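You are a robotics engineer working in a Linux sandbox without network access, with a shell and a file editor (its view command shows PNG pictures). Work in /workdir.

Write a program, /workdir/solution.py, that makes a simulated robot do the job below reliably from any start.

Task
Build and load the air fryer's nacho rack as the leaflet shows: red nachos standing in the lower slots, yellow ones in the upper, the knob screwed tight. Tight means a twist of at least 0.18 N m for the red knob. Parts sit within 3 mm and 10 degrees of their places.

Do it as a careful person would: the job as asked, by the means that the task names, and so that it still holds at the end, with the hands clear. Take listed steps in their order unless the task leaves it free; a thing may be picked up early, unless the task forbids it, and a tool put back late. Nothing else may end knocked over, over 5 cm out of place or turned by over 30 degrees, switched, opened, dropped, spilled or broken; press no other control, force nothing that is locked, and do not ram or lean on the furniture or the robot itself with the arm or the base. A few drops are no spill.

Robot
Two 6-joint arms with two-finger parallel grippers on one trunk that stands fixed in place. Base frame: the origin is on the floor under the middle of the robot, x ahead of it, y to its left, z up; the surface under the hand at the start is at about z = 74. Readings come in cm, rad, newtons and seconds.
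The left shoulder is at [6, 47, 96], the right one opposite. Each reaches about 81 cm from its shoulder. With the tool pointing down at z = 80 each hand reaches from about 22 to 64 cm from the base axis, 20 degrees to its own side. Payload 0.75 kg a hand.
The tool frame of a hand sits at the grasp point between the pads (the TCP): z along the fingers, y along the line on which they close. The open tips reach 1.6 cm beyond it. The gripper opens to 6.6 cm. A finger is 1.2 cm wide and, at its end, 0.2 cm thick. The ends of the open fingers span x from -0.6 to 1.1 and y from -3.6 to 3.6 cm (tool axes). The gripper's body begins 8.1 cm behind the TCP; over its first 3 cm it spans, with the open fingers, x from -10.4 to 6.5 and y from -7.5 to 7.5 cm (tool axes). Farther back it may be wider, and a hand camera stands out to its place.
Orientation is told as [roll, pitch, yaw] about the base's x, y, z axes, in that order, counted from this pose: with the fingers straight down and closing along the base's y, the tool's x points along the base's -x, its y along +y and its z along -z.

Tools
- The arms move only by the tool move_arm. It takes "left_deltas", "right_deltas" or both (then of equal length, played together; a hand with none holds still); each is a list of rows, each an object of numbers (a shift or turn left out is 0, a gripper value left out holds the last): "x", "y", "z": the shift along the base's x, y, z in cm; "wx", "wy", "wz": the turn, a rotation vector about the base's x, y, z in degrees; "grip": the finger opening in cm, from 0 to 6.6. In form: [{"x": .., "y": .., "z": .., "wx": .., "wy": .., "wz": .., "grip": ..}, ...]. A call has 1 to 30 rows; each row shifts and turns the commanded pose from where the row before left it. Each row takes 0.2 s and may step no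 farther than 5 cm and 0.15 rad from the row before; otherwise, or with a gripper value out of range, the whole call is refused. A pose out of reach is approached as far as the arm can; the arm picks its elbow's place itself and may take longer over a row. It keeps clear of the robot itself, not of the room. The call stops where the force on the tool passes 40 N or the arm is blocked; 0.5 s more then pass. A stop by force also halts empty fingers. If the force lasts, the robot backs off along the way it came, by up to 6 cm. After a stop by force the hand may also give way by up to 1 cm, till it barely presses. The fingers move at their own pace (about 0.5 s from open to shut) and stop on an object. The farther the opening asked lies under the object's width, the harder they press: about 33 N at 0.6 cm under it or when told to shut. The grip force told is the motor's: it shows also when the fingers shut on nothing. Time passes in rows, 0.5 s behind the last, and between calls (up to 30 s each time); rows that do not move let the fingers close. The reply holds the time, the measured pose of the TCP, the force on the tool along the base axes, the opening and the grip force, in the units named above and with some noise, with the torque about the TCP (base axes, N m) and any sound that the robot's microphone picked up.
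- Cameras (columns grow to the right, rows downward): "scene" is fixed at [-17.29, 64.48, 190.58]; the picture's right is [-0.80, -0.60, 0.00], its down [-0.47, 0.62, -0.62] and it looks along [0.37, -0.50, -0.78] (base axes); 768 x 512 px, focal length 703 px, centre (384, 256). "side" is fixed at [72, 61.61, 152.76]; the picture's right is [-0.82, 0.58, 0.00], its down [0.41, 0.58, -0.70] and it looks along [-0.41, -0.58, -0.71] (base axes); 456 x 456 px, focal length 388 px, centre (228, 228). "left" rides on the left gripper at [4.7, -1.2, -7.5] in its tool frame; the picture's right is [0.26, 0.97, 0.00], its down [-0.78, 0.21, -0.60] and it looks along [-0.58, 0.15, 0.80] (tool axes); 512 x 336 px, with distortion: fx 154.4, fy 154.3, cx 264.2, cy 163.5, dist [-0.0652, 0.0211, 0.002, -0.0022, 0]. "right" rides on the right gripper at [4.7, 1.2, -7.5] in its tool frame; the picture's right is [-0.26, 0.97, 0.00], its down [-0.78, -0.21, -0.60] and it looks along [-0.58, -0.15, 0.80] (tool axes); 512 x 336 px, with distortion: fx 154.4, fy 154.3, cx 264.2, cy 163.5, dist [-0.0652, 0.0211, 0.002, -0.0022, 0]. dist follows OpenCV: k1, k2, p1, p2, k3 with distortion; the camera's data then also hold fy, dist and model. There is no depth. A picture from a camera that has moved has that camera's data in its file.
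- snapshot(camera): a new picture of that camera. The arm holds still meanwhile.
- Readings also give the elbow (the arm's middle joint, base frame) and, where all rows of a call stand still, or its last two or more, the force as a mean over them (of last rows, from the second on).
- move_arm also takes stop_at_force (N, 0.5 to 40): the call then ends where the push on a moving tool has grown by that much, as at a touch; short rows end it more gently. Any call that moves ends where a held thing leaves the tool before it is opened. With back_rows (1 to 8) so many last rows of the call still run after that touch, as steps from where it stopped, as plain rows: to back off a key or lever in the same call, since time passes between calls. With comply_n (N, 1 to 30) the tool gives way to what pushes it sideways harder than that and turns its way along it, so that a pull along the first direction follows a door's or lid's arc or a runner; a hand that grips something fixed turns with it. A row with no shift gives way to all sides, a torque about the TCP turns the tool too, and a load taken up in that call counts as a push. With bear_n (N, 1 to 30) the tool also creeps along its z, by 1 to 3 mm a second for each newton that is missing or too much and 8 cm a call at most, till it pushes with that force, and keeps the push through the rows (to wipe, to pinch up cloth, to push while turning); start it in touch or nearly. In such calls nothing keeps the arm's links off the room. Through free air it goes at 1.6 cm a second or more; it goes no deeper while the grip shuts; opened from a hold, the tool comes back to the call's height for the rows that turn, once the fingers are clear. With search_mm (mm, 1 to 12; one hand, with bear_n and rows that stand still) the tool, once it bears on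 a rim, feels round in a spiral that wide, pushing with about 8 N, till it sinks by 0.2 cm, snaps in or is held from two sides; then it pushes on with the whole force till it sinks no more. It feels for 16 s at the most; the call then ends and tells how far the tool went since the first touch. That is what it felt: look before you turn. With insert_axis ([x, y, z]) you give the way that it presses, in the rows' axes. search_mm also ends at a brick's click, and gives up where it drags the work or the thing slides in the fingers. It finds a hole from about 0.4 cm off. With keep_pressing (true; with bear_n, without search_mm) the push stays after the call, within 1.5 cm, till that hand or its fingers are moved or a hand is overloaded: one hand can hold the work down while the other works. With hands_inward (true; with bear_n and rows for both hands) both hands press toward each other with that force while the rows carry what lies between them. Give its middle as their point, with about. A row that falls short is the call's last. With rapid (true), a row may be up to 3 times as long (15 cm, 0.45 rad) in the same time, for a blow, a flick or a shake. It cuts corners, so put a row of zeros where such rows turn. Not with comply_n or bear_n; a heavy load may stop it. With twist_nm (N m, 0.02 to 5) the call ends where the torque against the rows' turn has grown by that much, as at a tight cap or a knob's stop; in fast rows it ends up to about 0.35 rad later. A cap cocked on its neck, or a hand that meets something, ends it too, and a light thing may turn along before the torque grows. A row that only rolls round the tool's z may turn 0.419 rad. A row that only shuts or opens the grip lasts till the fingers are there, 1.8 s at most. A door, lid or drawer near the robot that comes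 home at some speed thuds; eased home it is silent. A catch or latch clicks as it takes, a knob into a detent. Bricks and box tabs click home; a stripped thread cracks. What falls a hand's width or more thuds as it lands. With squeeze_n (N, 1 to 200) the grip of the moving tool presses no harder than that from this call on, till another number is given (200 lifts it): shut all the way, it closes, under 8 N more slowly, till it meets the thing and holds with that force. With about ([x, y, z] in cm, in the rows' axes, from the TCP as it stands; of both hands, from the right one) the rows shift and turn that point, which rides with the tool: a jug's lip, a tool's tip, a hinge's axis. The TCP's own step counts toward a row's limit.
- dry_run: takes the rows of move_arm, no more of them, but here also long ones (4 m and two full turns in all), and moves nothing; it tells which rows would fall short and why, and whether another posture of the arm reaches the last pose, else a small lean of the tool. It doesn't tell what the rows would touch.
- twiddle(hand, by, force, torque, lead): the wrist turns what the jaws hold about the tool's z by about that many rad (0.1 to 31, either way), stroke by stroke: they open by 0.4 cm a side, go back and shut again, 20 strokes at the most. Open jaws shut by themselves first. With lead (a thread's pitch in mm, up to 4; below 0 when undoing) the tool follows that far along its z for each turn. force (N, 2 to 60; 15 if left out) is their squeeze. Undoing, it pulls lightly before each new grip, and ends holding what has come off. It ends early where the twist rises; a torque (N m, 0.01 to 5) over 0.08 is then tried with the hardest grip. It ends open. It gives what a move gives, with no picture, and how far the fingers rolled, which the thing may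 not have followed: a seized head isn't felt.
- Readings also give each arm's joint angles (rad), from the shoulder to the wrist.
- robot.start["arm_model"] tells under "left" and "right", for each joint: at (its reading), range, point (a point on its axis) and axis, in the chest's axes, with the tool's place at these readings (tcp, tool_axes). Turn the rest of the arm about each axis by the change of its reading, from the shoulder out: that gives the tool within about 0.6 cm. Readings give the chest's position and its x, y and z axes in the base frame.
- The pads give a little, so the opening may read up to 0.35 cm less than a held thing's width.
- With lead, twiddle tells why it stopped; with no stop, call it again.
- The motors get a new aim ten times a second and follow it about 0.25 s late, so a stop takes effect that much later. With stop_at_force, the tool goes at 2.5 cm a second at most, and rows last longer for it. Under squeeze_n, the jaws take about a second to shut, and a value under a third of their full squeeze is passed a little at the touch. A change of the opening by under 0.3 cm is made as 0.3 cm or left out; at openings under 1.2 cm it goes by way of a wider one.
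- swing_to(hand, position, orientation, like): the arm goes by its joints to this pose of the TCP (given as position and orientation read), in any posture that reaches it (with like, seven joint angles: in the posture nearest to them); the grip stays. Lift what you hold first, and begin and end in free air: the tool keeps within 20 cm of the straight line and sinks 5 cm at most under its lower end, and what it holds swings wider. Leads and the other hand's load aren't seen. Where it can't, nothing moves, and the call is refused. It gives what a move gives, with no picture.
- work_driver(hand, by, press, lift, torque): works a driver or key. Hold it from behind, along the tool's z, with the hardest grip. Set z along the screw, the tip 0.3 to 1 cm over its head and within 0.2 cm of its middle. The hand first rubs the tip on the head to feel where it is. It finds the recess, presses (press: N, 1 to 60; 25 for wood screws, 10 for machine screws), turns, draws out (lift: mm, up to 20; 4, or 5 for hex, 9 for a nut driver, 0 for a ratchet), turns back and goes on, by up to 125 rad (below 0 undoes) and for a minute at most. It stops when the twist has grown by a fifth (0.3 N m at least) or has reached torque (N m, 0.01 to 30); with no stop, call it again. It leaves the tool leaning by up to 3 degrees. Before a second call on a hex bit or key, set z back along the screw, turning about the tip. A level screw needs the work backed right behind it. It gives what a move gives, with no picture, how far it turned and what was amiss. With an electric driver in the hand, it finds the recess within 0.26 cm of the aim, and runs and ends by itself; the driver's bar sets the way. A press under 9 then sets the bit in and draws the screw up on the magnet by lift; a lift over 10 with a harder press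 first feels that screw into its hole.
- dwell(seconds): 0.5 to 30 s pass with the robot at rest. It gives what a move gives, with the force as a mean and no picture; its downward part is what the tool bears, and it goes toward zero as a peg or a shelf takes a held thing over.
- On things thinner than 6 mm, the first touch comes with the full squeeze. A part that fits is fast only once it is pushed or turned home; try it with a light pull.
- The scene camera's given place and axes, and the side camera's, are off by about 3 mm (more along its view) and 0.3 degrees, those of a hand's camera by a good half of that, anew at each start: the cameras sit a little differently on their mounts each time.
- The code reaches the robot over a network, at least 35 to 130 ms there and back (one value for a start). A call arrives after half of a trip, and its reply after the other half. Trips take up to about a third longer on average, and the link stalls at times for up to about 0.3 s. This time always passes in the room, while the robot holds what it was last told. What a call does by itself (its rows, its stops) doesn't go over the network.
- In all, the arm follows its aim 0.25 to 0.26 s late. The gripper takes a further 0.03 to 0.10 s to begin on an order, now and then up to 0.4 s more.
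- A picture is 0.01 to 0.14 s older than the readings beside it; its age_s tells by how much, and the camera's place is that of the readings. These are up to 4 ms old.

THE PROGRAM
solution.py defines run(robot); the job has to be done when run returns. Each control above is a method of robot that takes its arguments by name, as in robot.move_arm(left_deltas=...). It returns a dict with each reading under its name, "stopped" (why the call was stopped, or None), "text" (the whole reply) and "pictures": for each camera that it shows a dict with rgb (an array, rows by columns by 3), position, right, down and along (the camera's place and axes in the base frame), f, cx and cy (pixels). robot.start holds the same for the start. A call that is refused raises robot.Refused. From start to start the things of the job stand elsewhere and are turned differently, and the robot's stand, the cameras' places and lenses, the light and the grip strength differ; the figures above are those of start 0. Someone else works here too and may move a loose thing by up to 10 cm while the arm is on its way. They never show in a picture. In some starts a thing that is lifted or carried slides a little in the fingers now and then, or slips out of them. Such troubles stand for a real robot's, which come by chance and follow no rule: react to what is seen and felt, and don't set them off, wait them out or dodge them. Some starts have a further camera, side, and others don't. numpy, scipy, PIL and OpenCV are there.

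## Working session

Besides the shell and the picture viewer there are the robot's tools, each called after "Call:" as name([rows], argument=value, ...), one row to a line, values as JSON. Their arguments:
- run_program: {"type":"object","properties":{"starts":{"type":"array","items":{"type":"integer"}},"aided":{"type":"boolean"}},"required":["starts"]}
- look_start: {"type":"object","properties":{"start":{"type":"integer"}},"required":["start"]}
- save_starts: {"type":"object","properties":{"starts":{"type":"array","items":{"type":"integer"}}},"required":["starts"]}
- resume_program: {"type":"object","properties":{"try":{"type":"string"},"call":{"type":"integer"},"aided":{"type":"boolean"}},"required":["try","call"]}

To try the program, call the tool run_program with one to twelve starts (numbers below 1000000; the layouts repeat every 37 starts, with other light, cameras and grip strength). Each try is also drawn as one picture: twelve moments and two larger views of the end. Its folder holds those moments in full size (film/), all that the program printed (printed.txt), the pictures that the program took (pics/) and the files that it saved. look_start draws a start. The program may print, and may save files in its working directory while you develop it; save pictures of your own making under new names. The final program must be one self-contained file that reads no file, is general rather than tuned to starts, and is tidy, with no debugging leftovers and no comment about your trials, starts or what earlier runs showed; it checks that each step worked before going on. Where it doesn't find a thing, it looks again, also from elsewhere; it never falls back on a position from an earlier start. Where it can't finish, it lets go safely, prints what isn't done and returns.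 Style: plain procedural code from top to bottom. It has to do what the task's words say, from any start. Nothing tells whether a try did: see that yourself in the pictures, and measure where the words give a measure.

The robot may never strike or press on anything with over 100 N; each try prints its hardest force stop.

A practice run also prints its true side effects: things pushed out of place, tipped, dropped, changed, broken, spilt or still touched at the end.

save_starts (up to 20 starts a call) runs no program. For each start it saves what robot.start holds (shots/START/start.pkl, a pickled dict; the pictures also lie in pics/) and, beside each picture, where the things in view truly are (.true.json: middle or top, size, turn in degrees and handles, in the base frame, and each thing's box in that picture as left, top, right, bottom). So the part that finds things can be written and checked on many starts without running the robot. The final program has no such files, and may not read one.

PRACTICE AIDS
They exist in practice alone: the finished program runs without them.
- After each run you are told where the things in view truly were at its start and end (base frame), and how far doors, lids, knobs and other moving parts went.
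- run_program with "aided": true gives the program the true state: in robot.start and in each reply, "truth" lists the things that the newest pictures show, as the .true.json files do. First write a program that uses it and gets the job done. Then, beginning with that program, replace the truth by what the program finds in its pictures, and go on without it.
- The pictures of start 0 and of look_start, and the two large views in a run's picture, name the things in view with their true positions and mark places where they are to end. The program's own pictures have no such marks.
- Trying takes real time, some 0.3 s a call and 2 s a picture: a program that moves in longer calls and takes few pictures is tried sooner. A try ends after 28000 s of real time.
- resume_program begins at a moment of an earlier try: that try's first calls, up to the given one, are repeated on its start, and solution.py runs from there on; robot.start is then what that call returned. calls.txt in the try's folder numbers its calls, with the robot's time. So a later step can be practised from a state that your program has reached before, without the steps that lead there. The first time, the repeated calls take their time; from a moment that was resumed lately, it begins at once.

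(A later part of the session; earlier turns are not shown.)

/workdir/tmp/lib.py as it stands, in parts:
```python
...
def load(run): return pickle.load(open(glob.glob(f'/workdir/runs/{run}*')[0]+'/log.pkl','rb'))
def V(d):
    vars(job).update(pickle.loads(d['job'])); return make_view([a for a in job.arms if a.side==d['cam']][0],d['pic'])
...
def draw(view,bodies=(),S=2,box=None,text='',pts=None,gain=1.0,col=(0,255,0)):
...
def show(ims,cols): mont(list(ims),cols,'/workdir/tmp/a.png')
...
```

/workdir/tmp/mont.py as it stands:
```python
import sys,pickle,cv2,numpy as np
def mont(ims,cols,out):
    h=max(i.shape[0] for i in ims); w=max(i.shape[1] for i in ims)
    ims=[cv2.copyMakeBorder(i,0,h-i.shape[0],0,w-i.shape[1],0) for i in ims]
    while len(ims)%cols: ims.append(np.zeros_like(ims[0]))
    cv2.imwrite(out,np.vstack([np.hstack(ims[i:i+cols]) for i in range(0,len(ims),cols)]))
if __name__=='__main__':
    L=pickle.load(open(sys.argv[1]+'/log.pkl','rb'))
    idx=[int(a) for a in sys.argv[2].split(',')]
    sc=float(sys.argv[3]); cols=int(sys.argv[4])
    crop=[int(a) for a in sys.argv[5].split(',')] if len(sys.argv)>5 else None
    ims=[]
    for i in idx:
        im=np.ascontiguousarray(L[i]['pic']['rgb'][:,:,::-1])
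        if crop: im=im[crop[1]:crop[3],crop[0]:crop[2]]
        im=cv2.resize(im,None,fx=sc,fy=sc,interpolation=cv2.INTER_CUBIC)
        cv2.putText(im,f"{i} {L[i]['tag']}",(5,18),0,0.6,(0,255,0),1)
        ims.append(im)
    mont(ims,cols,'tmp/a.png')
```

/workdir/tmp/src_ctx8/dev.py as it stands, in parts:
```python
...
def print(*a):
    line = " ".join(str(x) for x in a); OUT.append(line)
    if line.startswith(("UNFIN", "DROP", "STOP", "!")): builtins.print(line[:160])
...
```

```bash
cd /workdir && cat tmp/mv.py; python3 tmp/mv.py 045_start11 988 1042 | cut -c1-200
```

```text
import sys,pickle,glob,numpy as np
np.set_printoptions(precision=2,suppress=True,linewidth=170)
M=pickle.load(open(glob.glob(f'/workdir/runs/{sys.argv[1]}*')[0]+'/mov.pkl','rb'))
a,b=int(sys.argv[2]),int(sys.argv[3])
for n,name,kw,o in M:
    if a<=n<=b:
        h='left' if 'left_deltas' in kw or kw.get('hand')=='left' else 'right'; rows=kw.get(h+'_deltas',[])
        S=np.array([[r.get(k,0) for k in ('x','y','z','wx','wy','wz')] for r in rows]).reshape(-1,6)
        print(n,name[:5],h[0],len(rows),S.sum(0),'->',np.array(o[h+'_position']),'F',np.array(o[h+'_contact_force']),o[h+'_opening'],(o['stopped'] or '')[:400 if len(sys.argv)>4 else 40])
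        if len(sys.argv)>4 and a==b: print(S); print(o['text'])
988 move_ r 1 [0 0 0 0 0 0] -> [34.29 -3.72 85.78] F [ 2.6  5.1 -1.3] 2.7 
989 move_ r 1 [0 0 0 0 0 0] -> [34.35 -3.77 85.78] F [ 3.1  4.8 -0.6] 3.92 
990 move_ r 4 [ 0.19  0.26  6.16  1.91 -1.27 -0.3 ] -> [34.46 -3.69 90.49] F [ 0.6 -1.3 -6.7] 3.92 
991 move_ r 1 [0 0 0 0 0 0] -> [34.53 -3.58 90.79] F [-0.5  0.4 -5.4] 4.62 
992 move_ r 30 [ -0.15  -0.19  -2.66  -5.16   9.34 134.68] -> [34.56 -3.76 89.66] F [ -9.3 -15.2  -1.9] 4.62 
993 move_ r 30 [ -0.05  -0.23  -1.15  -3.25   6.29 134.32] -> [34.6  -3.77 89.1 ] F [1.9 2.8 4.3] 4.62 
994 move_ r 1 [0. 0. 0. 0. 0. 0.] -> [34.59 -3.8  89.02] F [0.7 2.6 4.2] 4.62 
996 move_ r 2 [-0.07  0.01 -1.7   0.62 -0.08  0.14] -> [34.6  -3.79 87.36] F [2.2 1.4 4.8] 4.62 
997 move_ r 1 [-0.08  0.01 -0.61  0.34  0.15  0.13] -> [34.51 -3.7  86.7 ] F [1.4 3.2 4.5] 4.62 
998 move_ r 1 [ 0.11 -0.14 -0.48 -0.47 -0.26  0.39] -> [34.55 -3.86 86.21] F [1.9 2.3 4.7] 4.62 
999 move_ r 1 [0 0 0 0 0 0] -> [34.54 -3.88 85.82] F [-0.1  1.3  2.5] 2.74 
1000 move_ r 1 [0 0 0 0 0 0] -> [34.54 -3.87 85.82] F [0.3 1.3 2.8] 2.66 
1001 move_ r 1 [-0.19 -0.3  -1.61 -1.51  0.96 -0.  ] -> [34.56 -3.87 85.83] F [ 1.   2.6 17. ] 2.66 
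1002 move_ r 4 [ 0.    0.    0.    0.01 -0.35 -5.72] -> [34.57 -3.88 85.83] F [-3.6 -5.8 16.7] 2.66 
1003 move_ r 30 [   0.      0.      0.      0.44  -16.   -263.57] -> [34.32 -3.66 85.62] F [-6.1 -7.9 11.5] 2.66 
1004 move_ r 1 [ 0.23  0.36  1.91  1.8  -1.13 -0.  ] -> [34.29 -3.65 85.61] F [-0.7  0.5 -1. ] 2.66 
1005 move_ r 1 [0 0 0 0 0 0] -> [34.29 -3.65 85.61] F [-1.5 -0.3 -2.1] 2.7 
1006 move_ r 1 [0 0 0 0 0 0] -> [34.42 -3.85 85.6 ] F [4.8 7.7 1.5] 3.92 
1007 move_ r 4 [ 0.15  0.31  6.16  1.92 -1.25 -0.29] -> [34.46 -3.71 90.26] F [-1.5 -0.1 -6.8] 3.92 
1008 move_ r 1 [0 0 0 0 0 0] -> [34.47 -3.7  90.31] F [-0.2  0.7 -6.8] 4.62 
1009 move_ r 30 [ -0.29  -0.03  -2.42  -4.97   9.41 135.08] -> [34.46 -3.73 89.69] F [-4.5 -7.1  0.3] 4.62 
1010 move_ r 30 [ -0.09  -0.12  -0.97  -3.41   6.57 134.76] -> [34.37 -3.69 89.13] F [1.2 3.6 3.6] 4.62 
1011 move_ r 1 [0. 0. 0. 0. 0. 0.] -> [34.36 -3.71 89.  ] F [0.4 3.1 4.9] 4.62 
1013 move_ r 2 [ 0.21 -0.1  -1.74  1.01  0.22  0.22] -> [34.53 -3.82 87.32] F [0.9 2.7 4.2] 4.62 
1014 move_ r 1 [-0.02  0.06 -0.61  0.33 -0.02  0.28] -> [34.6  -3.79 86.84] F [1.4 3.  5.1] 4.62 
1015 move_ r 1 [-0.26  0.14 -0.6  -0.19  0.18 -0.12] -> [34.41 -3.74 86.25] F [0.7 0.  4.2] 4.62 
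1016 move_ r 1 [ 0.38  0.05  0.25  0.04  0.05 -0.3 ] -> [34.51 -3.74 86.19] F [ -9.1 -14.4  -0.7] 4.62 
1017 move_ r 1 [0 0 0 0 0 0] -> [34.56 -3.81 86.16] F [ -8.1 -12.7   0.6] 2.66 
1018 move_ r 1 [0 0 0 0 0 0] -> [34.56 -3.81 86.16] F [ -8.5 -13.9   0.3] 2.59 
1019 move_ r 1 [-0.18 -0.28 -1.62 -1.51  0.97  0.  ] -> [34.59 -3.81 86.17] F [ -7.9 -13.2  16.3] 2.59 
1020 move_ r 4 [ 0.    0.    0.   -0.03 -0.3  -5.72] -> [34.6  -3.81 86.18] F [ -7.7 -12.3  16.4] 2.59 
1021 move_ r 30 [   0.      0.      0.     -1.28  -14.01 -264.09] -> [34.03 -2.96 86.07] F [-5.9 -2.1 10.5] 2.59 
1022 move_ r 1 [ 0.21  0.34  1.94  1.81 -1.13 -0.  ] -> [34.05 -3.09 86.05] F [-3.9 -1.3 -1.9] 2.59 
1023 move_ r 1 [0 0 0 0 0 0] -> [34.06 -3.09 86.05] F [-2.9  0.7 -1.4] 2.66 
1024 move_ r 1 [0 0 0 0 0 0] -> [34.46 -3.39 86.07] F [-2.3 -1.5 -0.6] 3.85 
1025 move_ r 4 [ 0.09  0.05  5.84  1.66 -1.17 -0.33] -> [34.39 -3.77 90.21] F [-0.3 -0.1 -6.8] 3.85 
1026 move_ r 1 [0 0 0 0 0 0] -> [34.46 -3.7  90.4 ] F [ 1.5  3.2 -5.2] 4.66 
1027 move_ r 30 [ -0.39   0.33  -2.45  -4.97   9.2  135.6 ] -> [34.32 -3.25 89.77] F [ -8.8 -16.6  -3. ] 4.66 
1028 move_ r 30 [ -0.38   0.35  -1.09  -3.05   7.36 135.15] -> [34.03 -2.76 89.1 ] F [2.8 2.9 4.3] 4.66 
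1029 move_ r 1 [0. 0. 0. 0. 0. 0.] -> [34.   -2.79 89.04] F [2.5 3.2 4.5] 4.66 
1031 move_ r 2 [ 0.68 -0.25  0.36  3.58 -1.38 -0.25] -> [34.36 -3.08 87.41] F [ 9.5 18.1 -0.8] 4.66 
1032 move_ r 1 [-0.23 -0.39 -2.79 -2.07  1.5   0.03] -> [34.28 -3.26 86.73] F [2.  3.3 4.7] 4.66 
1033 move_ r 1 [-0.02  0.15 -0.55 -0.28 -0.42  0.03] -> [34.36 -3.3  86.1 ] F [2.1 2.4 4.4] 4.66 
1034 move_ r 1 [-0.04  0.46  0.28  0.91  0.12 -0.09] -> [34.18 -3.11 86.07] F [ -7.6 -12.1   1.6] 4.66 
1035 move_ r 1 [ 0.36 -0.39  0.02 -0.72 -0.12  0.15] -> [34.38 -3.2  86.08] F [ -9.6 -14.3  -0.2] 4.66 
1036 move_ r 1 [0 0 0 0 0 0] -> [34.49 -3.24 86.12] F [-2.4 -2.6  3.9] 2.66 
1037 move_ r 1 [0 0 0 0 0 0] -> [34.5  -3.24 86.12] F [-2.5 -3.5  3. ] 2.59 
1038 move_ r 1 [-0.18 -0.29 -1.64 -1.53  0.96 -0.  ] -> [34.52 -3.25 86.13] F [ 0.7  1.  18.7] 2.59 
1039 move_ r 4 [ 0.    0.    0.    0.03 -0.31 -5.72] -> [34.53 -3.27 86.13] F [-7.1 -9.2 15.2] 2.59 
1040 move_ r 30 [   0.      0.      0.      1.55  -14.46 -264.5 ] -> [33.81 -2.08 85.94] F [-2.2  5.6  9.5] 2.59 
1041 move_ r 1 [ 0.21  0.35  1.97  1.83 -1.11 -0.  ] -> [33.79 -2.1  85.93] F [ 1.2 10.9 -3.8] 2.59 
1042 move_ r 1 [0 0 0 0 0 0] -> [33.82 -2.2  85.93] F [ 6.5 20.5  2.6] 2.66 
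```

```bash
cd /workdir && cat > tmp/t14.py <<'E'
import glob,re,sys,numpy as np
for d in sorted(glob.glob('runs/04[5]*')+glob.glob('runs/039*')+glob.glob('runs/038*')):
    L=open(d+'/out.txt').read().split('\n'); S=[]
    for i,l in enumerate(L):
        if l.startswith('nacho '):
            prev=None
            for m in L[i+1:i+12]:
                if m.startswith('  refit'): prev=m
                if m.startswith('  nacho'):
                    v=m.split(']')[1].split(); p=[float(x) for x in m.split('[')[1].split(']')[0].split()]
                    S.append((float(v[0]),int(v[1]),p[1],l.split()[3][0],l.split()[4][0])); break
    print(d,len(S),' '.join('%s%s%.2f/%d/%.2f'%(s[3],s[4],s[0],s[1],s[2]) for s in sorted(S)[:5]))
E
python3 tmp/t14.py; grep -n -B14 -A3 "MISSED 128" runs/045_start11/out.txt | cut -c1-160
```

```text
runs/038_start0 22 ys0.29/14/-0.17 rr0.31/14/-0.04 ys0.35/16/0.06 yr0.42/21/-0.04 yr0.55/26/-0.02
runs/038_start10 9 rs0.48/23/0.00 rs0.49/22/0.03 rr0.64/29/0.05 rs0.65/30/0.09 rs0.73/32/-0.02
runs/038_start16 20 rs0.20/12/0.10 ys0.36/20/-0.13 ys0.40/21/-0.13 rs0.42/24/0.03 rs0.42/25/0.05
runs/038_start3 9 rs0.65/30/-0.05 rs0.68/32/-0.10 rs0.69/33/-0.02 rs0.72/33/-0.04 rs0.78/36/-0.03
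runs/038_start5 19 ys0.00/0/0.00 yr0.57/27/0.03 rs0.63/29/0.02 yr0.65/31/-0.02 ys0.69/33/0.01
runs/038_start9 20 ys0.33/15/0.03 yr0.53/26/-0.07 yr0.53/28/0.03 yr0.56/29/0.04 rr0.61/28/-0.01
runs/039_start0 17 ys0.59/29/-0.26 rs0.64/30/-0.06 rs0.70/33/0.00 rs0.70/33/0.01 ys0.72/33/-0.04
runs/039_start10 0 
runs/039_start13 39 ys0.21/10/-0.03 yr0.50/22/-0.01 ys0.53/26/-0.01 rr0.54/25/-0.03 rr0.55/26/0.04
runs/039_start14 62 ys0.13/7/-0.04 rs0.36/18/0.05 rs0.41/15/-0.01 rs0.43/20/-0.02 yr0.44/21/0.01
runs/039_start16 36 ys0.40/21/-0.05 yr0.53/27/0.08 yr0.55/32/-0.06 yr0.56/28/-0.07 yr0.57/27/-0.03
runs/039_start3 26 yr0.24/12/-0.02 ys0.35/15/0.06 ys0.38/16/0.02 ys0.42/19/-0.00 rs0.42/19/0.02
runs/045_start11 18 ys0.02/1/0.00 ys0.27/13/-0.01 ys0.38/18/0.05 rr0.64/29/0.01 rs0.67/31/-0.05
runs/045_start14 20 ys0.16/8/-0.04 rs0.29/13/0.05 yr0.54/26/0.08 rr0.57/29/-0.03 ys0.60/28/0.00
runs/045_start16 12 rs0.61/34/-0.14 rs0.64/35/0.10 rs0.64/36/-0.02 rr0.66/31/0.07 rs0.66/33/-0.07
runs/045_start6 20 ys0.22/11/-0.04 rs0.27/13/0.06 yr0.45/22/0.01 yr0.52/25/-0.00 rr0.57/28/0.01
1170-  lower 1267 0.5 [-0.4  0.6 17.7 -0.8  0.7 -0. ] [1.8 2.9 4.4] 0.15
1171-  lower 1268 0.5 [ 1.3 -0.6 12.3 -0.6  0.5 -0.1] [0.8 1.8 3.3] 0.15
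1172-  lower 1269 0.5 [-0.3 -0.3  5.1 -0.5 -0.   0.3] [4.9 4.8 3.4] 0.15
1173-  lower 1270 0.5 [-0.5  0.4  1.6  0.1  0.1  0. ] [2.1 3.  3.7] 0.15
1174-  lower 1271 0.16 [ 1.1 -0.6 -1.2  0.1 -0.1 -0.2] [-4.5 -5.3  1.7] 0.15
1175-  lower 1272 -0.12 [ 1.1 -0.8 -1.7 -0.1 -0.2 -0. ] [-6.  -7.8  0.3] 0.15
1176-  lower 1273 -0.17 [-0.5  0.4 -1.8 -0.   0.   0.1] [ -7.2 -11.    1.1] 0.15
1177-  set [-0.5  0.4 -1.8 -0.   0.   0.1]
1178-nacho 1275 right yellow stand 6 -> 1 lean 6 cost 10.6
1179-  refit stand [ 44.86 -40.2   73.87  -0.14  -0.24   7.86] 0.79 124
1180-  nacho [-0.04  0.   -0.    4.   -0.02 -0.  ] 0.02 1
1181-  lower 1280 0.5 [-0.4  0.3 28.5 -0.1  1.2 -0.1] [ 2.7 -0.2  3.8] 2.37
1182-  lower 1281 0.5 [ 2.1  0.4 26.1  0.  -0.1  0.2] [8.6 0.  8.9] 2.37
1183-  lower 1282 0.5 [ 2.9  0.8 25.5  0.2 -0.7  0.2] [11.   0.9 11.5] 2.37
1184:MISSED 1282 0.3 2.37 [ 2.9  0.8 25.5  0.2 -0.7  0.2]
1185-  refit stand [ 45.76 -40.21  73.93  -0.15  -0.23   7.76] 0.96 158
1186-  refit stand [ 45.66 -40.22  73.98  -0.14  -0.21   7.75] 0.95 162
1187-  refit stand [ 45.65 -40.23  73.97  -0.14  -0.22   7.79] 0.99 163
```

```bash
cd /workdir && for s in 11 14 6 16; do echo == $s; grep -A1 -E "^nacho .* stand" runs/045_start$s/out.txt | grep -v '^--' | paste - - | awk '{$1="";print}' | cut -c1-150; done
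```

```text
== 11
 271 left red stand 0 -> 3 lean 0 cost 2.9 refit stand [ 46.24 34.63 73.82 0.03 -0.05 -10.27] 0.83 147
 299 left red stand 2 -> 4 lean 0 cost 4.5 refit stand [ 46.22 34.7 73.8 0.04 -0.04 -10.13] 0.87 168
 325 left red stand 3 -> 2 lean 0 cost 4.6 refit stand [ 45.97 34.77 73.78 0.03 -0.04 -10.15] 0.86 160
 384 left red stand 6 -> 3 lean 0 cost 2.9 refit stand [ 45.86 34.85 73.8 0.03 -0.01 -10.2 ] 0.9 120
 413 right red stand 1 -> 1 lean 0 cost 3.9 refit stand [ 44.61 -40.33 73.96 -0.02 -0.08 7.41] 0.8 145
 440 right red stand 4 -> 5 lean 0 cost 4.0 refit stand [ 44.62 -40.32 73.96 -0.05 -0.11 7.45] 0.75 144
 465 right red stand 5 -> 7 lean 0 cost 5.5 refit stand [ 44.99 -40.25 73.94 -0.08 -0.13 7.63] 0.78 145
 496 right red stand 7 -> 0 lean 0 cost 6.4 refit stand [ 45. -40.29 73.9 -0.09 -0.15 7.66] 0.99 100
 1087 left yellow stand 1 -> 3 lean 0 cost 3.6 refit stand [ 45.8 34.73 73.8 0.04 -0.04 -10.19] 0.84 149
 1115 left yellow stand 4 -> 4 lean 0 cost 3.9 refit stand [ 45.57 34.86 73.79 0.03 -0.06 -10.06] 0.89 168
 1141 left yellow stand 5 -> 2 lean 0 cost 5.3 refit stand [ 45.03 34.99 73.8 0.03 -0.06 -10.29] 0.84 144
 1167 left yellow stand 7 -> 5 lean 0 cost 5.6 refit stand [ 44.68 35.08 73.77 0.03 -0.07 -10.27] 0.93 93
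 1195 right yellow stand 0 -> 6 lean 0 cost 3.1 refit stand [ 45.04 -40.33 73.9 -0.09 -0.16 7.81] 0.81 149
 1221 right yellow stand 2 -> 7 lean 0 cost 4.7 refit stand [ 45.27 -40.2 73.91 -0.1 -0.17 8.15] 0.83 150
 1248 right yellow stand 3 -> 0 lean 0 cost 6.1 refit stand [ 45.24 -40.23 73.96 -0.12 -0.21 8.22] 0.87 153
 1275 right yellow stand 6 -> 1 lean 6 cost 10.6 refit stand [ 44.86 -40.2 73.87 -0.14 -0.24 7.86] 0.79 124
 1298 right yellow stand 6 -> 1 lean 6 cost 16.6 refit stand [ 45.64 -40.14 73.96 -0.15 -0.2 7.87] 0.78 118
== 14
 372 right red stand 1 -> 5 lean 2 cost 5.6 refit stand [ 51.31 -40.62 74. -0.04 -0.09 3.79] 0.8 140
 399 right red stand 4 -> 6 lean 2 cost 6.1 refit stand [ 51.32 -40.69 74. -0.06 -0.12 3.46] 0.75 145
 455 right red stand 5 -> 5 lean 2 cost 5.7 refit stand [ 51.63 -40.69 73.95 -0.06 -0.14 3.37] 0.79 135
 506 right red stand 7 -> 5 lean 2 cost 5.7 refit stand [ 51.91 -40.71 73.93 -0.07 -0.14 3.65] 0.94 84
 533 left red stand 0 -> 2 lean 0 cost 4.6 refit stand [50.6 37.41 73.96 0.03 -0.1 -5.49] 0.78 136
 558 left red stand 2 -> 1 lean 0 cost 5.8 refit stand [50.22 37.47 73.95 0.04 -0.1 -5.45] 0.86 158
 584 left red stand 3 -> 0 lean 4 cost 8.4 refit stand [50.03 37.45 73.93 0.05 -0.12 -5.34] 0.8 152
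 613 left red stand 6 -> 7 lean 12 cost 19.4 refit stand [49.68 37.45 73.91 0.06 -0.1 -5.61] 0.66 81
 1180 right yellow stand 0 -> 3 lean 2 cost 5.6 refit stand [ 51.95 -40.63 73.94 -0.09 -0.19 3.51] 0.81 148
 1206 right yellow stand 2 -> 4 lean 6 cost 10.1 refit stand [ 51.94 -40.61 73.92 -0.1 -0.19 3.55] 0.77 157
 1262 right yellow stand 3 -> 3 lean 4 cost 7.6 refit stand [ 51.89 -40.66 73.96 -0.12 -0.24 3.54] 0.81 145
 1319 right yellow stand 6 -> 3 lean 2 cost 5.6 refit stand [ 52.04 -40.71 73.95 -0.13 -0.22 3.43] 0.84 109
 1346 left yellow stand 1 -> 2 lean 0 cost 4.6 refit stand [49.44 37.54 73.91 0.08 -0.12 -5.24] 0.82 151
 1373 left yellow stand 4 -> 7 lean 0 cost 5.9 refit stand [48.94 37.54 73.93 0.08 -0.14 -5.44] 0.86 161
 1398 left yellow stand 5 -> 6 lean 6 cost 10.4 refit stand [48.16 37.55 73.85 0.08 -0.17 -5.09] 0.77 134
 1425 left yellow stand 7 -> 5 lean 10 cost 13.0 refit stand [48.15 37.52 73.84 0.09 -0.13 -5.23] 0.92 77
== 6
 305 right red stand 1 -> 6 lean 2 cost 5.2 refit stand [ 48.21 -34.72 73.86 -0.03 0.02 6.39] 0.8 148
 331 right red stand 4 -> 7 lean 4 cost 8.0 refit stand [ 48.41 -34.5 73.85 -0.07 -0.02 6.94] 0.71 133
 386 right red stand 5 -> 6 lean 2 cost 5.3 refit stand [ 48.84 -34.44 73.81 -0.07 -0.04 6.93] 0.79 139
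 442 right red stand 7 -> 6 lean 2 cost 5.3 refit stand [ 48.79 -34.49 73.8 -0.07 -0.05 7.36] 0.98 83
 471 left red stand 0 -> 1 lean 0 cost 4.4 refit stand [50.86 39.62 73.88 0.04 -0.08 -2.35] 0.82 153
 502 left red stand 2 -> 5 lean 0 cost 4.8 refit stand [50.74 39.65 73.87 0.05 -0.07 -2.27] 0.87 158
 533 left red stand 3 -> 2 lean 0 cost 6.0 refit stand [50.54 39.66 73.85 0.05 -0.09 -2.21] 0.85 150
 560 left red stand 6 -> 0 lean 6 cost 12.7 refit stand [50.51 39.6 73.8 0.07 -0.09 -2.29] 0.73 114
 1214 right yellow stand 0 -> 4 lean 2 cost 5.1 refit stand [ 48.89 -34.5 73.8 -0.07 -0.06 7.39] 0.82 153
 1241 right yellow stand 2 -> 5 lean 6 cost 10.1 refit stand [ 48.7 -34.47 73.77 -0.09 -0.04 7.45] 0.82 165
 1299 right yellow stand 3 -> 4 lean 2 cost 5.2 refit stand [ 48.6 -34.54 73.79 -0.1 -0.07 7.43] 0.83 148
 1352 right yellow stand 6 -> 4 lean 2 cost 5.3 refit stand [ 48.93 -34.5 73.77 -0.11 -0.09 7.34] 0.88 126
 1380 left yellow stand 1 -> 3 lean 0 cost 4.8 refit stand [50.54 39.67 73.82 0.09 -0.12 -2.22] 0.86 163
 1408 left yellow stand 4 -> 0 lean 0 cost 6.0 refit stand [50.4 39.66 73.82 0.08 -0.14 -2.18] 0.89 165
 1434 left yellow stand 5 -> 7 lean 6 cost 10.6 refit stand [50.03 39.61 73.75 0.11 -0.18 -2.13] 0.81 146
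 1461 left yellow stand 7 -> 6 lean 8 cost 11.1 refit stand [49.84 39.56 73.73 0.12 -0.17 -1.99] 0.91 84
== 16
 431 right red stand 1 -> 6 lean 12 cost 14.6 refit stand [ 49.25 -29.83 73.81 -0.05 -0.02 8.14] 0.65 129
 485 right red stand 4 -> 6 lean 12 cost 14.8 refit stand [ 49.22 -29.87 73.79 -0.09 -0.05 8.17] 0.65 115
 537 right red stand 5 -> 6 lean 12 cost 14.7 refit stand [ 49.42 -29.81 73.73 -0.1 -0.06 8.15] 0.68 108
 635 right red stand 7 -> 6 lean 12 cost 14.8 refit stand [ 49.44 -29.85 73.7 -0.11 -0.05 8.39] 0.92 54
 661 left red stand 0 -> 2 lean 0 cost 5.5 refit stand [ 52.6 48.07 73.88 -0.02 -0.02 -12.4 ] 0.91 78
 688 left red stand 2 -> 0 lean 12 cost 18.1 refit stand [ 52.25 48.24 73.8 -0.05 0. -12.5 ] 0.68 115
 715 left red stand 3 -> 7 lean 12 cost 20.2 refit stand [ 51.84 48.35 73.77 -0.06 -0.02 -12.56] 0.74 141
 741 left red stand 6 -> 1 lean 6 cost 20.7 refit stand [ 51.85 48.32 73.74 -0.07 -0.04 -12.59] 0.79 157
```

```bash
cd /workdir && grep -H -B3 "DROPPED" runs/0[2-4]*/out.txt | grep -v "  lower" | grep -E "DROPPED|put |carry|knob |nacho |slide|in hand" | cut -c1-170; ls runs | sed 's/.*start//' | sort -n | uniq -c | awk '{printf "%s:%s ",$2,$1}'
```

```text
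runs/025_start0/out.txt-slide right [ 46.53  -2.24  82.77   0.   -14.    50.  ] [ 38.16  -3.52  82.77   0.   -14.    50.  ]
runs/025_start0/out.txt:DROPPED 103 0.95 [39.28 -3.62 82.83]
runs/025_start0/out.txt:DROPPED 486 2.4 [44.5  18.37 86.44]
runs/031_start1/out.txt-slide right [ 46.79  -2.93  82.91   0.   -12.    50.  ] [ 32.36  -2.81  82.98   0.   -12.    50.  ]
runs/031_start1/out.txt:DROPPED 80 1.08 [40.19 -2.92 82.63]
runs/031_start6/out.txt-slide left [ 56.17   2.92  82.87   0.   -34.   -30.  ] [ 38.76   4.14  82.83   0.   -34.   -30.  ]
runs/031_start6/out.txt:DROPPED 60 0.99 [54.62  3.18 82.8 ]
runs/031_start6/out.txt-slide left [ 56.45   2.76  82.87  -0.   -34.   -30.19] [ 38.76   4.14  82.83  -0.   -34.   -30.19]
runs/031_start6/out.txt:DROPPED 77 1.04 [49.21  3.17 82.72]
runs/031_start6/out.txt-slide left [ 53.56   2.92  82.88   0.   -28.   -50.18] [ 38.94   4.22  82.88   0.   -28.   -50.18]
runs/031_start6/out.txt:DROPPED 92 1.05 [42.01  3.82 83.  ]
runs/033_start6/out.txt:DROPPED 795 2.79 [39.61  4.06 85.45]
runs/036_start10/out.txt-slide left [ 51.1    2.89  82.95  -0.   -22.   -50.  ] [ 34.73   0.73  82.93  -0.   -22.   -50.  ]
runs/036_start10/out.txt:DROPPED 108 1.07 [40.51  1.76 82.67]
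runs/036_start11/out.txt-slide right [ 47.5   -2.67  82.94  -0.   -14.    50.  ] [ 33.44  -2.97  82.97  -0.   -14.    50.  ]
runs/036_start11/out.txt:DROPPED 60 1.07 [38.5  -2.98 82.92]
runs/036_start12/out.txt-slide right [ 51.85  -8.22  83.05   0.   -12.    40.  ] [ 36.46  -6.13  82.98   0.   -12.    40.  ]
runs/036_start12/out.txt:DROPPED 101 1.1 [47.17 -7.73 83.25]
runs/036_start12/out.txt-slide right [ 50.76  -8.19  83.03  -0.   -10.    50.07] [ 36.51  -5.73  82.98  -0.   -10.    50.07]
runs/036_start12/out.txt:DROPPED 116 1.1 [40.05 -6.19 83.11]
runs/036_start12/out.txt-slide right [ 51.58  -8.29  83.06  -0.   -12.    50.21] [ 36.49  -5.76  82.98  -0.   -12.    50.21]
runs/036_start12/out.txt:DROPPED 134 1.1 [43.47 -7.06 83.05]
runs/036_start16/out.txt-slide left [ 61.43   7.8   82.84   0.   -38.   -20.  ] [ 44.29   7.92  82.79   0.   -38.   -20.  ]
runs/036_start16/out.txt:DROPPED 113 0.96 [48.66  8.01 83.15]
runs/036_start4/out.txt-slide left [ 25.74   9.34  82.93   0.     0.   -58.25] [ 29.38   2.09  83.     0.     0.   -58.25]
runs/036_start4/out.txt:DROPPED 155 1.05 [29.28  2.17 82.75]
runs/036_start5/out.txt-slide left [ 47.16   2.26  82.92  -0.   -16.   -50.  ] [ 33.71   2.8   82.96  -0.   -16.   -50.  ]
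runs/036_start5/out.txt:DROPPED 79 1.08 [40.    2.61 82.75]
runs/036_start5/out.txt-slide left [ 45.48   2.57  82.95   0.   -12.   -49.85] [ 33.75   2.75  82.98   0.   -12.   -49.85]
runs/036_start5/out.txt:DROPPED 93 1.08 [34.07  2.76 82.81]
runs/036_start5/out.txt:DROPPED 165 2.62 [53.06 17.33 91.07]
runs/037_start14/out.txt-slide right [ 56.82  -3.09  82.84   0.   -34.    50.  ] [ 39.37   1.35  82.83   0.   -34.    50.  ]
runs/037_start14/out.txt:DROPPED 84 1.09 [45.7  -0.26 82.79]
runs/038_start10/out.txt-slide left [ 51.     2.78  82.94  -0.   -22.   -50.  ] [ 33.92   0.29  82.93  -0.   -22.   -50.  ]
runs/038_start10/out.txt:DROPPED 99 1.07 [39.99  1.01 82.9 ]
runs/038_start10/out.txt:DROPPED 150 2.35 [ 41.47 -17.3   86.66]
runs/038_start16/out.txt-slide left [ 61.52   7.86  82.86  -0.   -38.   -20.  ] [ 44.05   8.03  82.79  -0.   -38.   -20.  ]
runs/038_start16/out.txt:DROPPED 99 0.96 [47.79  7.81 83.28]
runs/038_start5/out.txt-slide left [ 47.13   2.26  82.92  -0.   -16.   -50.  ] [ 33.7    2.81  82.96  -0.   -16.   -50.  ]
runs/038_start5/out.txt:DROPPED 80 1.08 [40.63  2.71 82.83]
runs/038_start5/out.txt-slide left [ 45.63   2.66  82.94  -0.   -12.   -49.79] [ 33.74   2.76  82.98  -0.   -12.   -49.79]
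runs/038_start5/out.txt:DROPPED 94 1.08 [35.    2.67 82.84]
runs/039_start10/out.txt:DROPPED 189 2.58 [30.61 13.66 86.92]
runs/039_start14/out.txt-slide right [ 64.4   -7.33  82.71  -0.   -46.    30.  ] [ 39.1    1.83  82.69  -0.   -46.    30.  ]
runs/039_start14/out.txt:DROPPED 106 1.05 [54.52 -3.66 82.88]
runs/039_start16/out.txt-slide left [ 61.52   7.92  82.84   0.   -38.   -20.  ] [ 44.07   8.06  82.79   0.   -38.   -20.  ]
runs/039_start16/out.txt:DROPPED 108 0.96 [49.85  7.97 83.09]
runs/045_start14/out.txt-slide right [ 56.82  -3.1   82.82  -0.   -34.    50.  ] [ 39.65   1.48  82.83  -0.   -34.    50.  ]
runs/045_start14/out.txt:DROPPED 90 1.09 [44.01  0.24 82.89]
runs/045_start16/out.txt-slide left [ 61.57   8.01  82.85  -0.   -36.   -30.  ] [  44.51    8.35   82.81   -0.    -36.   -120.  ]
runs/045_start16/out.txt:DROPPED 102 0.93 [61.06  8.05 82.85]
runs/045_start16/out.txt-slide left [ 61.84   7.7   82.85  -0.   -38.   -32.66] [  44.55    8.36   82.79   -0.    -38.   -122.66]
runs/045_start16/out.txt:DROPPED 118 0.96 [61.18  7.72 82.84]
runs/045_start16/out.txt-slide left [ 62.16   7.19  82.84  -0.   -40.   -26.55] [  44.5     8.41   82.77   -0.    -40.   -116.55]
runs/045_start16/out.txt:DROPPED 134 0.99 [55.88  7.67 82.94]
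runs/045_start16/out.txt-slide left [ 57.39   6.91  82.93   0.   -28.   -39.39] [ 43.85   8.13  82.88   0.   -28.   -39.39]
runs/045_start16/out.txt:DROPPED 149 0.87 [49.75  7.68 82.86]
runs/045_start6/out.txt-slide left [ 56.11   2.83  82.88  -0.   -34.   -30.  ] [ 40.51   5.55  82.83  -0.   -34.   -30.  ]
runs/045_start6/out.txt:DROPPED 71 1.04 [44.69  4.7  83.11]
0:26 1:1 2:2 3:5 4:2 5:3 6:6 7:1 8:1 9:2 10:3 11:2 12:1 13:2 14:7 15:1 16:9 20:2 22:1 24:1 53:1 
```

```bash
cd /workdir && grep -H -E "^SLID|^SLIDE" runs/0[3-4]*/out.txt | cut -c1-100 | head -40; grep -H "in hand" runs/0[3-4]*/out.txt | awk '{gsub(/[\[\]]/," "); if ($6>0.25||$6<-0.25||$4>0.3||$4<-0.3) print}' | cut -c1-140
```

```text
runs/038_start0/out.txt:SLID 988 0.54
runs/038_start10/out.txt:SLID 513 1.13
runs/038_start3/out.txt:SLID 420 0.61
runs/038_start5/out.txt:SLID 975 0.53
runs/038_start9/out.txt:SLID 377 0.57
runs/039_start13/out.txt:SLIDE 1611 0.0
runs/039_start13/out.txt:SLIDE 1630 0.0
runs/039_start14/out.txt:SLIDE 613 0.56
runs/039_start14/out.txt:SLIDE 725 0.0
runs/039_start14/out.txt:SLIDE 2464 0.11
runs/039_start3/out.txt:SLID 519 0.49
runs/039_start3/out.txt:SLIDE 671 0.0
runs/045_start6/out.txt:SLID 384 0.47
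runs/045_start6/out.txt:SLID 469 0.47
runs/037_start3/out.txt:  in hand  -0.17  0.   -0.27  0.49 -0.5   0.   
```

```bash
cd /workdir && tail -12 runs/039_start10/out.txt | cut -c1-200; cat runs/039_start10/printed.txt | tail -30 | cut -c1-260; python3 - <<'E'
import sys; sys.path.insert(0,'tmp')
from lib import *
L=load('039_start10')
for i,d in enumerate(L):
    if d['n']>150:
        T=d['truth']; T=T['things'] if isinstance(T,dict) else T
        print(i,d['n'],d['cam'],d['tag'],[(t['name'],t['centre'],t.get('size'),t.get('yaw')) for t in T if 'riser' in t['name'] or 'knob' in t['name'] or 'spacer' in t['name']])
print(L[-1]['truth'] if not isinstance(L[-1]['truth'],dict) else L[-1]['truth'].keys())
E
```

```text
  refit riser [69.08 -0.14 74.   -0.   -0.   -0.  ] 0.43 3
  refit riser [39.3   6.16 74.    0.    0.   -0.  ] 0.08 2
  refit riser [38.51  7.03 74.    0.    0.   -0.  ] 0.2 4
  refit riser [39.1   5.83 74.   -0.   -0.   -0.  ] 0.27 6
  refit riser [69.18 -2.92 74.   -0.    0.   -0.  ] 0.14 2
  refit riser [68.82 -2.85 74.   -0.    0.   -0.  ] 0.2 3
  refit riser [70.   -3.98 74.    0.   -0.    0.  ] 0.21 3
  refit riser [71.13 -7.81 74.   -0.    0.    0.  ] 0.2 4
  refit riser [69.8  -6.43 74.   -0.   -0.   -0.  ] 0.15 3
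  refit riser [71.55 -8.34 74.    0.    0.   -0.  ] 0.2 4
UNFINISHED the riser was not found 201
Not done: riser, red nachos, upper rack, knob, yellow nachos, stands back in place; the riser was not found.
STOPPED 189 stopped in row 5 (left hand): the held thing left the tool; the commanded pose is now the measured one 1.5916885058811538
DROPPED 189 2.58 [30.61 13.66 86.92]
UNFINISHED the riser was not found 201
40 175 right locate<put_on_post<real_run [('black riser', [31.3, 13.6, 75.8], [2.7, 2.7, 3.6], 85.0)]
41 178 left locate<put_on_post<real_run [('black riser', [31.3, 13.6, 75.8], [2.7, 2.7, 3.6], 85.0)]
42 180 left locate<try_on_post<put_on_post [('black riser', [31.3, 13.6, 75.8], [2.7, 2.7, 3.6], 85.0)]
43 183 left look_closely<try_on_post<put_on_post [('black riser', [31.3, 13.6, 75.8], [2.7, 2.7, 3.6], 85.0)]
44 191 left locate<put_on_post<real_run [('black riser', [30.4, 15.6, 75.4], [2.7, 2.7, 3.6], 26.0)]
45 193 left locate<try_on_post<put_on_post [('black riser', [30.4, 15.6, 75.4], [2.7, 2.7, 3.6], 26.0)]
46 195 left locate<try_on_post<put_on_post [('black riser', [30.4, 15.6, 75.4], [2.7, 2.7, 3.6], 26.0)]
47 197 left look_over<locate<try_on_post [('black riser', [30.4, 15.6, 75.4], [2.7, 2.7, 3.6], 26.0)]
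48 199 left look_over<locate<try_on_post [('black riser', [30.4, 15.6, 75.4], [2.7, 2.7, 3.6], 26.0)]
49 201 left look_over<locate<try_on_post [('black riser', [30.4, 15.6, 75.4], [2.7, 2.7, 3.6], 26.0)]
[{'name': 'black drip pan', 'centre': [37.1, -1.5, 79.1], 'size': [18.0, 18.0, 10.1], 'yaw': -53.0, 'tilt': 0, 'foot_top_z': [74.0, 84.1]}, {'name': 'round slotted rack', 'centre': [41.9, 22.6, 75.0], 'size': [17.0, 16.9, 2.1], 'yaw': -75.0, 'tilt': 0, 'foot_top_z': [74.0, 76.1]}, {'name': 'round slotted rack', 'centre': [37.1, -1.5, 76.1], 'size': [17.0, 16.9, 2.1], 'yaw': 33.0, 'tilt': 0, 'foot_top_z': [75.1, 77.2]}, {'name': 'black riser', 'centre': [30.4, 15.6, 75.4], 'size': [2.7, 2.7, 3.6], 'yaw': 26.0, 'tilt': 90, 'foot_top_z': [73.5, 77.2]}, {'name': 'red chilli nacho', 'centre': [43.9, 42.6, 77.5], 'size': [5.2, 0.3, 4.5], 'yaw': -100.0, 'tilt': 0, 'foot_top_z': [75.2, 79.7]}, {'name': 'red chilli nacho', 'centre': [50.0, 41.5, 77.5], 'size': [5.2, 0.3, 4.5], 'yaw': -100.0, 'tilt': 0, 'foot_top_z': [75.2, 79.7]}, {'name': 'red chilli nacho', 'centre': [53.1, 41.0, 77.5], 'size': [5.2, 0.3, 4.5], 'yaw': -100.0, 'tilt': 0, 'foot_top_z': [75.2, 79.7]}, {'name': 'red chilli nacho', 'centre': [62.2, 39.4, 77.5], 'size': [5.2, 0.3, 4.5], 'yaw': -100.0, 'tilt': 0, 'foot_top_z': [75.2, 79.7]}, {'name': 'red chilli nacho', 'centre': [38.7, -33.0, 77.5], 'size': [5.2, 0.3, 4.5], 'yaw': -97.0, 'tilt': 0, 'foot_top_z': [75.2, 79.7]}, {'name': 'red chilli nacho', 'centre': [47.9, -34.2, 77.5], 'size': [5.2, 0.3, 4.5], 'yaw': -97.0, 'tilt': 0, 'foot_top_z': [75.2, 79.7]}, {'name': 'red chilli nacho', 'centre': [51.0, -34.6, 77.5], 'size': [5.2, 0.3, 4.5], 'yaw': -97.0, 'tilt': 0, 'foot_top_z': [75.2, 79.7]}, {'name': 'red chilli nacho', 'centre': [57.1, -35.4, 77.5], 'size':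 [5.2, 0.3, 4.5], 'yaw': -97.0, 'tilt': 0, 'foot_top_z': [75.2, 79.7]}, {'name': 'yellow corn nacho', 'centre': [46.9, 42.0, 77.5], 'size': [5.2, 0.3, 4.5], 'yaw': -100.0, 'tilt': 0, 'foot_top_z': [75.2, 79.7]}, {'name': 'yellow corn nacho', 'centre': [56.1, 40.4, 77.5], 'size': [5.2, 0.3, 4.5], 'yaw': -100.0, 'tilt': 0, 'foot_top_z': [75.2, 79.7]}, {'name': 'yellow corn nacho', 'centre': [59.2, 39.9, 77.5], 'size': [5.2, 0.3, 4.5], 'yaw': -100.0, 'tilt': 0, 'foot_top_z': [75.2, 79.7]}, {'name': 'yellow corn nacho', 'centre': [65.3, 38.8, 77.5], 'size': [5.2, 0.3, 4.5], 'yaw': -100.0, 'tilt': 0, 'foot_top_z': [75.2, 79.7]}]
```

```bash
cd /workdir && python3 tmp/mv.py 039_start10 184 190 | cut -c1-200; python3 tmp/mv.py 036_start5 160 166 | cut -c1-200;  python3 tmp/mv.py 038_start10 146 151 | cut -c1-200; python3 - <<'E'
import sys; sys.path.insert(0,'tmp')
from lib import *
L=load('039_start10')
ims=[]
for i in (42,44,45,46):
    v=V(L[i]); ims.append(draw(v,S=1.5,text=str(i)))
show(ims,2)
E
```

```text
184 move_ l 2 [ 0.37  0.19 -1.95  0.25 -0.17 -0.01] -> [30.87 13.02 78.74] F [ 2.2 -1.3  3.8] 4.67 
185 move_ l 1 [ 0.12 -0.42 -0.45 -0.82  0.05  0.42] -> [30.89 12.74 78.17] F [-2.7  0.9  3.8] 4.67 
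186 move_ l 1 [ 0.21 -0.02 -0.43  0.32 -0.3  -0.44] -> [30.86 12.87 77.54] F [-6.2  7.4  3.3] 4.67 
187 move_ l 1 [0 0 0 0 0 0] -> [31.12 12.71 77.49] F [-4.   6.1  1.9] 2.67 
188 move_ l 1 [0 0 0 0 0 0] -> [31.11 12.72 77.49] F [-3.7  4.4  3.2] 2.58 
189 move_ l 17 [  4.98 -14.86  11.35  -0.39   1.14 -11.71] -> [30.86 12.67 87.09] F [-0.1  0.7 -0.4] 0.0 stopped in row 5 (left hand): the held t
190 move_ l 10 [  5.26 -14.36   2.51   0.25   0.03  -9.54] -> [36.5  -1.72 89.43] F [-11.6  20.1  -3.1] 0.0 
160 move_ l 2 [ 0.25 -0.33 -1.77  1.63  1.66 -0.82] -> [55.56 17.86 78.46] F [-21.1  12.3   2.7] 4.67 
161 move_ l 1 [ 0.2  -0.2  -0.6  -0.72 -0.25  0.11] -> [55.66 17.52 77.96] F [-12.2   6.2   3.8] 4.67 
162 move_ l 1 [-0.13  0.69 -0.55  1.11  0.36  0.13] -> [55.65 17.96 77.33] F [-10.3   4.8   2.8] 4.67 
163 move_ l 1 [-0.18 -0.52 -0.   -0.51 -0.05  0.01] -> [55.62 17.78 77.2 ] F [ 7.7 -3.3  2.7] 4.67 
164 move_ l 1 [0 0 0 0 0 0] -> [55.54 17.78 77.19] F [-14.3   8.9   2.3] 2.62 
165 move_ l 21 [-20.54 -15.59  12.01   0.39  -0.89 -30.31] -> [52.95 17.28 91.05] F [-15.5  10.2  -4.7] 0.0 stopped in row 9 (left hand): the held t
166 move_ l 13 [-18.15 -15.07  -1.89   1.25   0.14 -24.66] -> [34.99  2.47 89.83] F [-9.5 16.  -1.7] 0.0 
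146 move_ r 1 [-0.46  0.11 -0.36 -0.56  0.07  1.29] -> [ 41.61 -17.76  77.6 ] F [-0.6 -1.8  4.5] 4.38 
147 move_ r 1 [-0.09 -0.22 -0.72  0.19  0.54 -1.27] -> [ 41.51 -17.75  76.85] F [-0.4 -1.9  3.7] 4.38 
148 move_ r 1 [ 0.15 -0.09 -0.33 -0.2  -0.5   0.4 ] -> [ 41.55 -17.82  76.49] F [0.8 0.4 4.4] 4.38 
149 move_ r 1 [0 0 0 0 0 0] -> [ 41.69 -17.82  76.46] F [-1.4 -0.7  5.2] 2.35 
150 move_ r 20 [-6.21 18.87 11.25 -0.35  0.18 50.98] -> [ 41.95 -17.65  86.57] F [3.4 1.7 0.1] 0.0 stopped in row 5 (right hand): the held 
151 move_ r 13 [-6.66 18.34  1.77 -1.18  1.07 43.16] -> [35.45  0.45 88.57] F [-13.4 -21.2  -2.3] 0.0 
```

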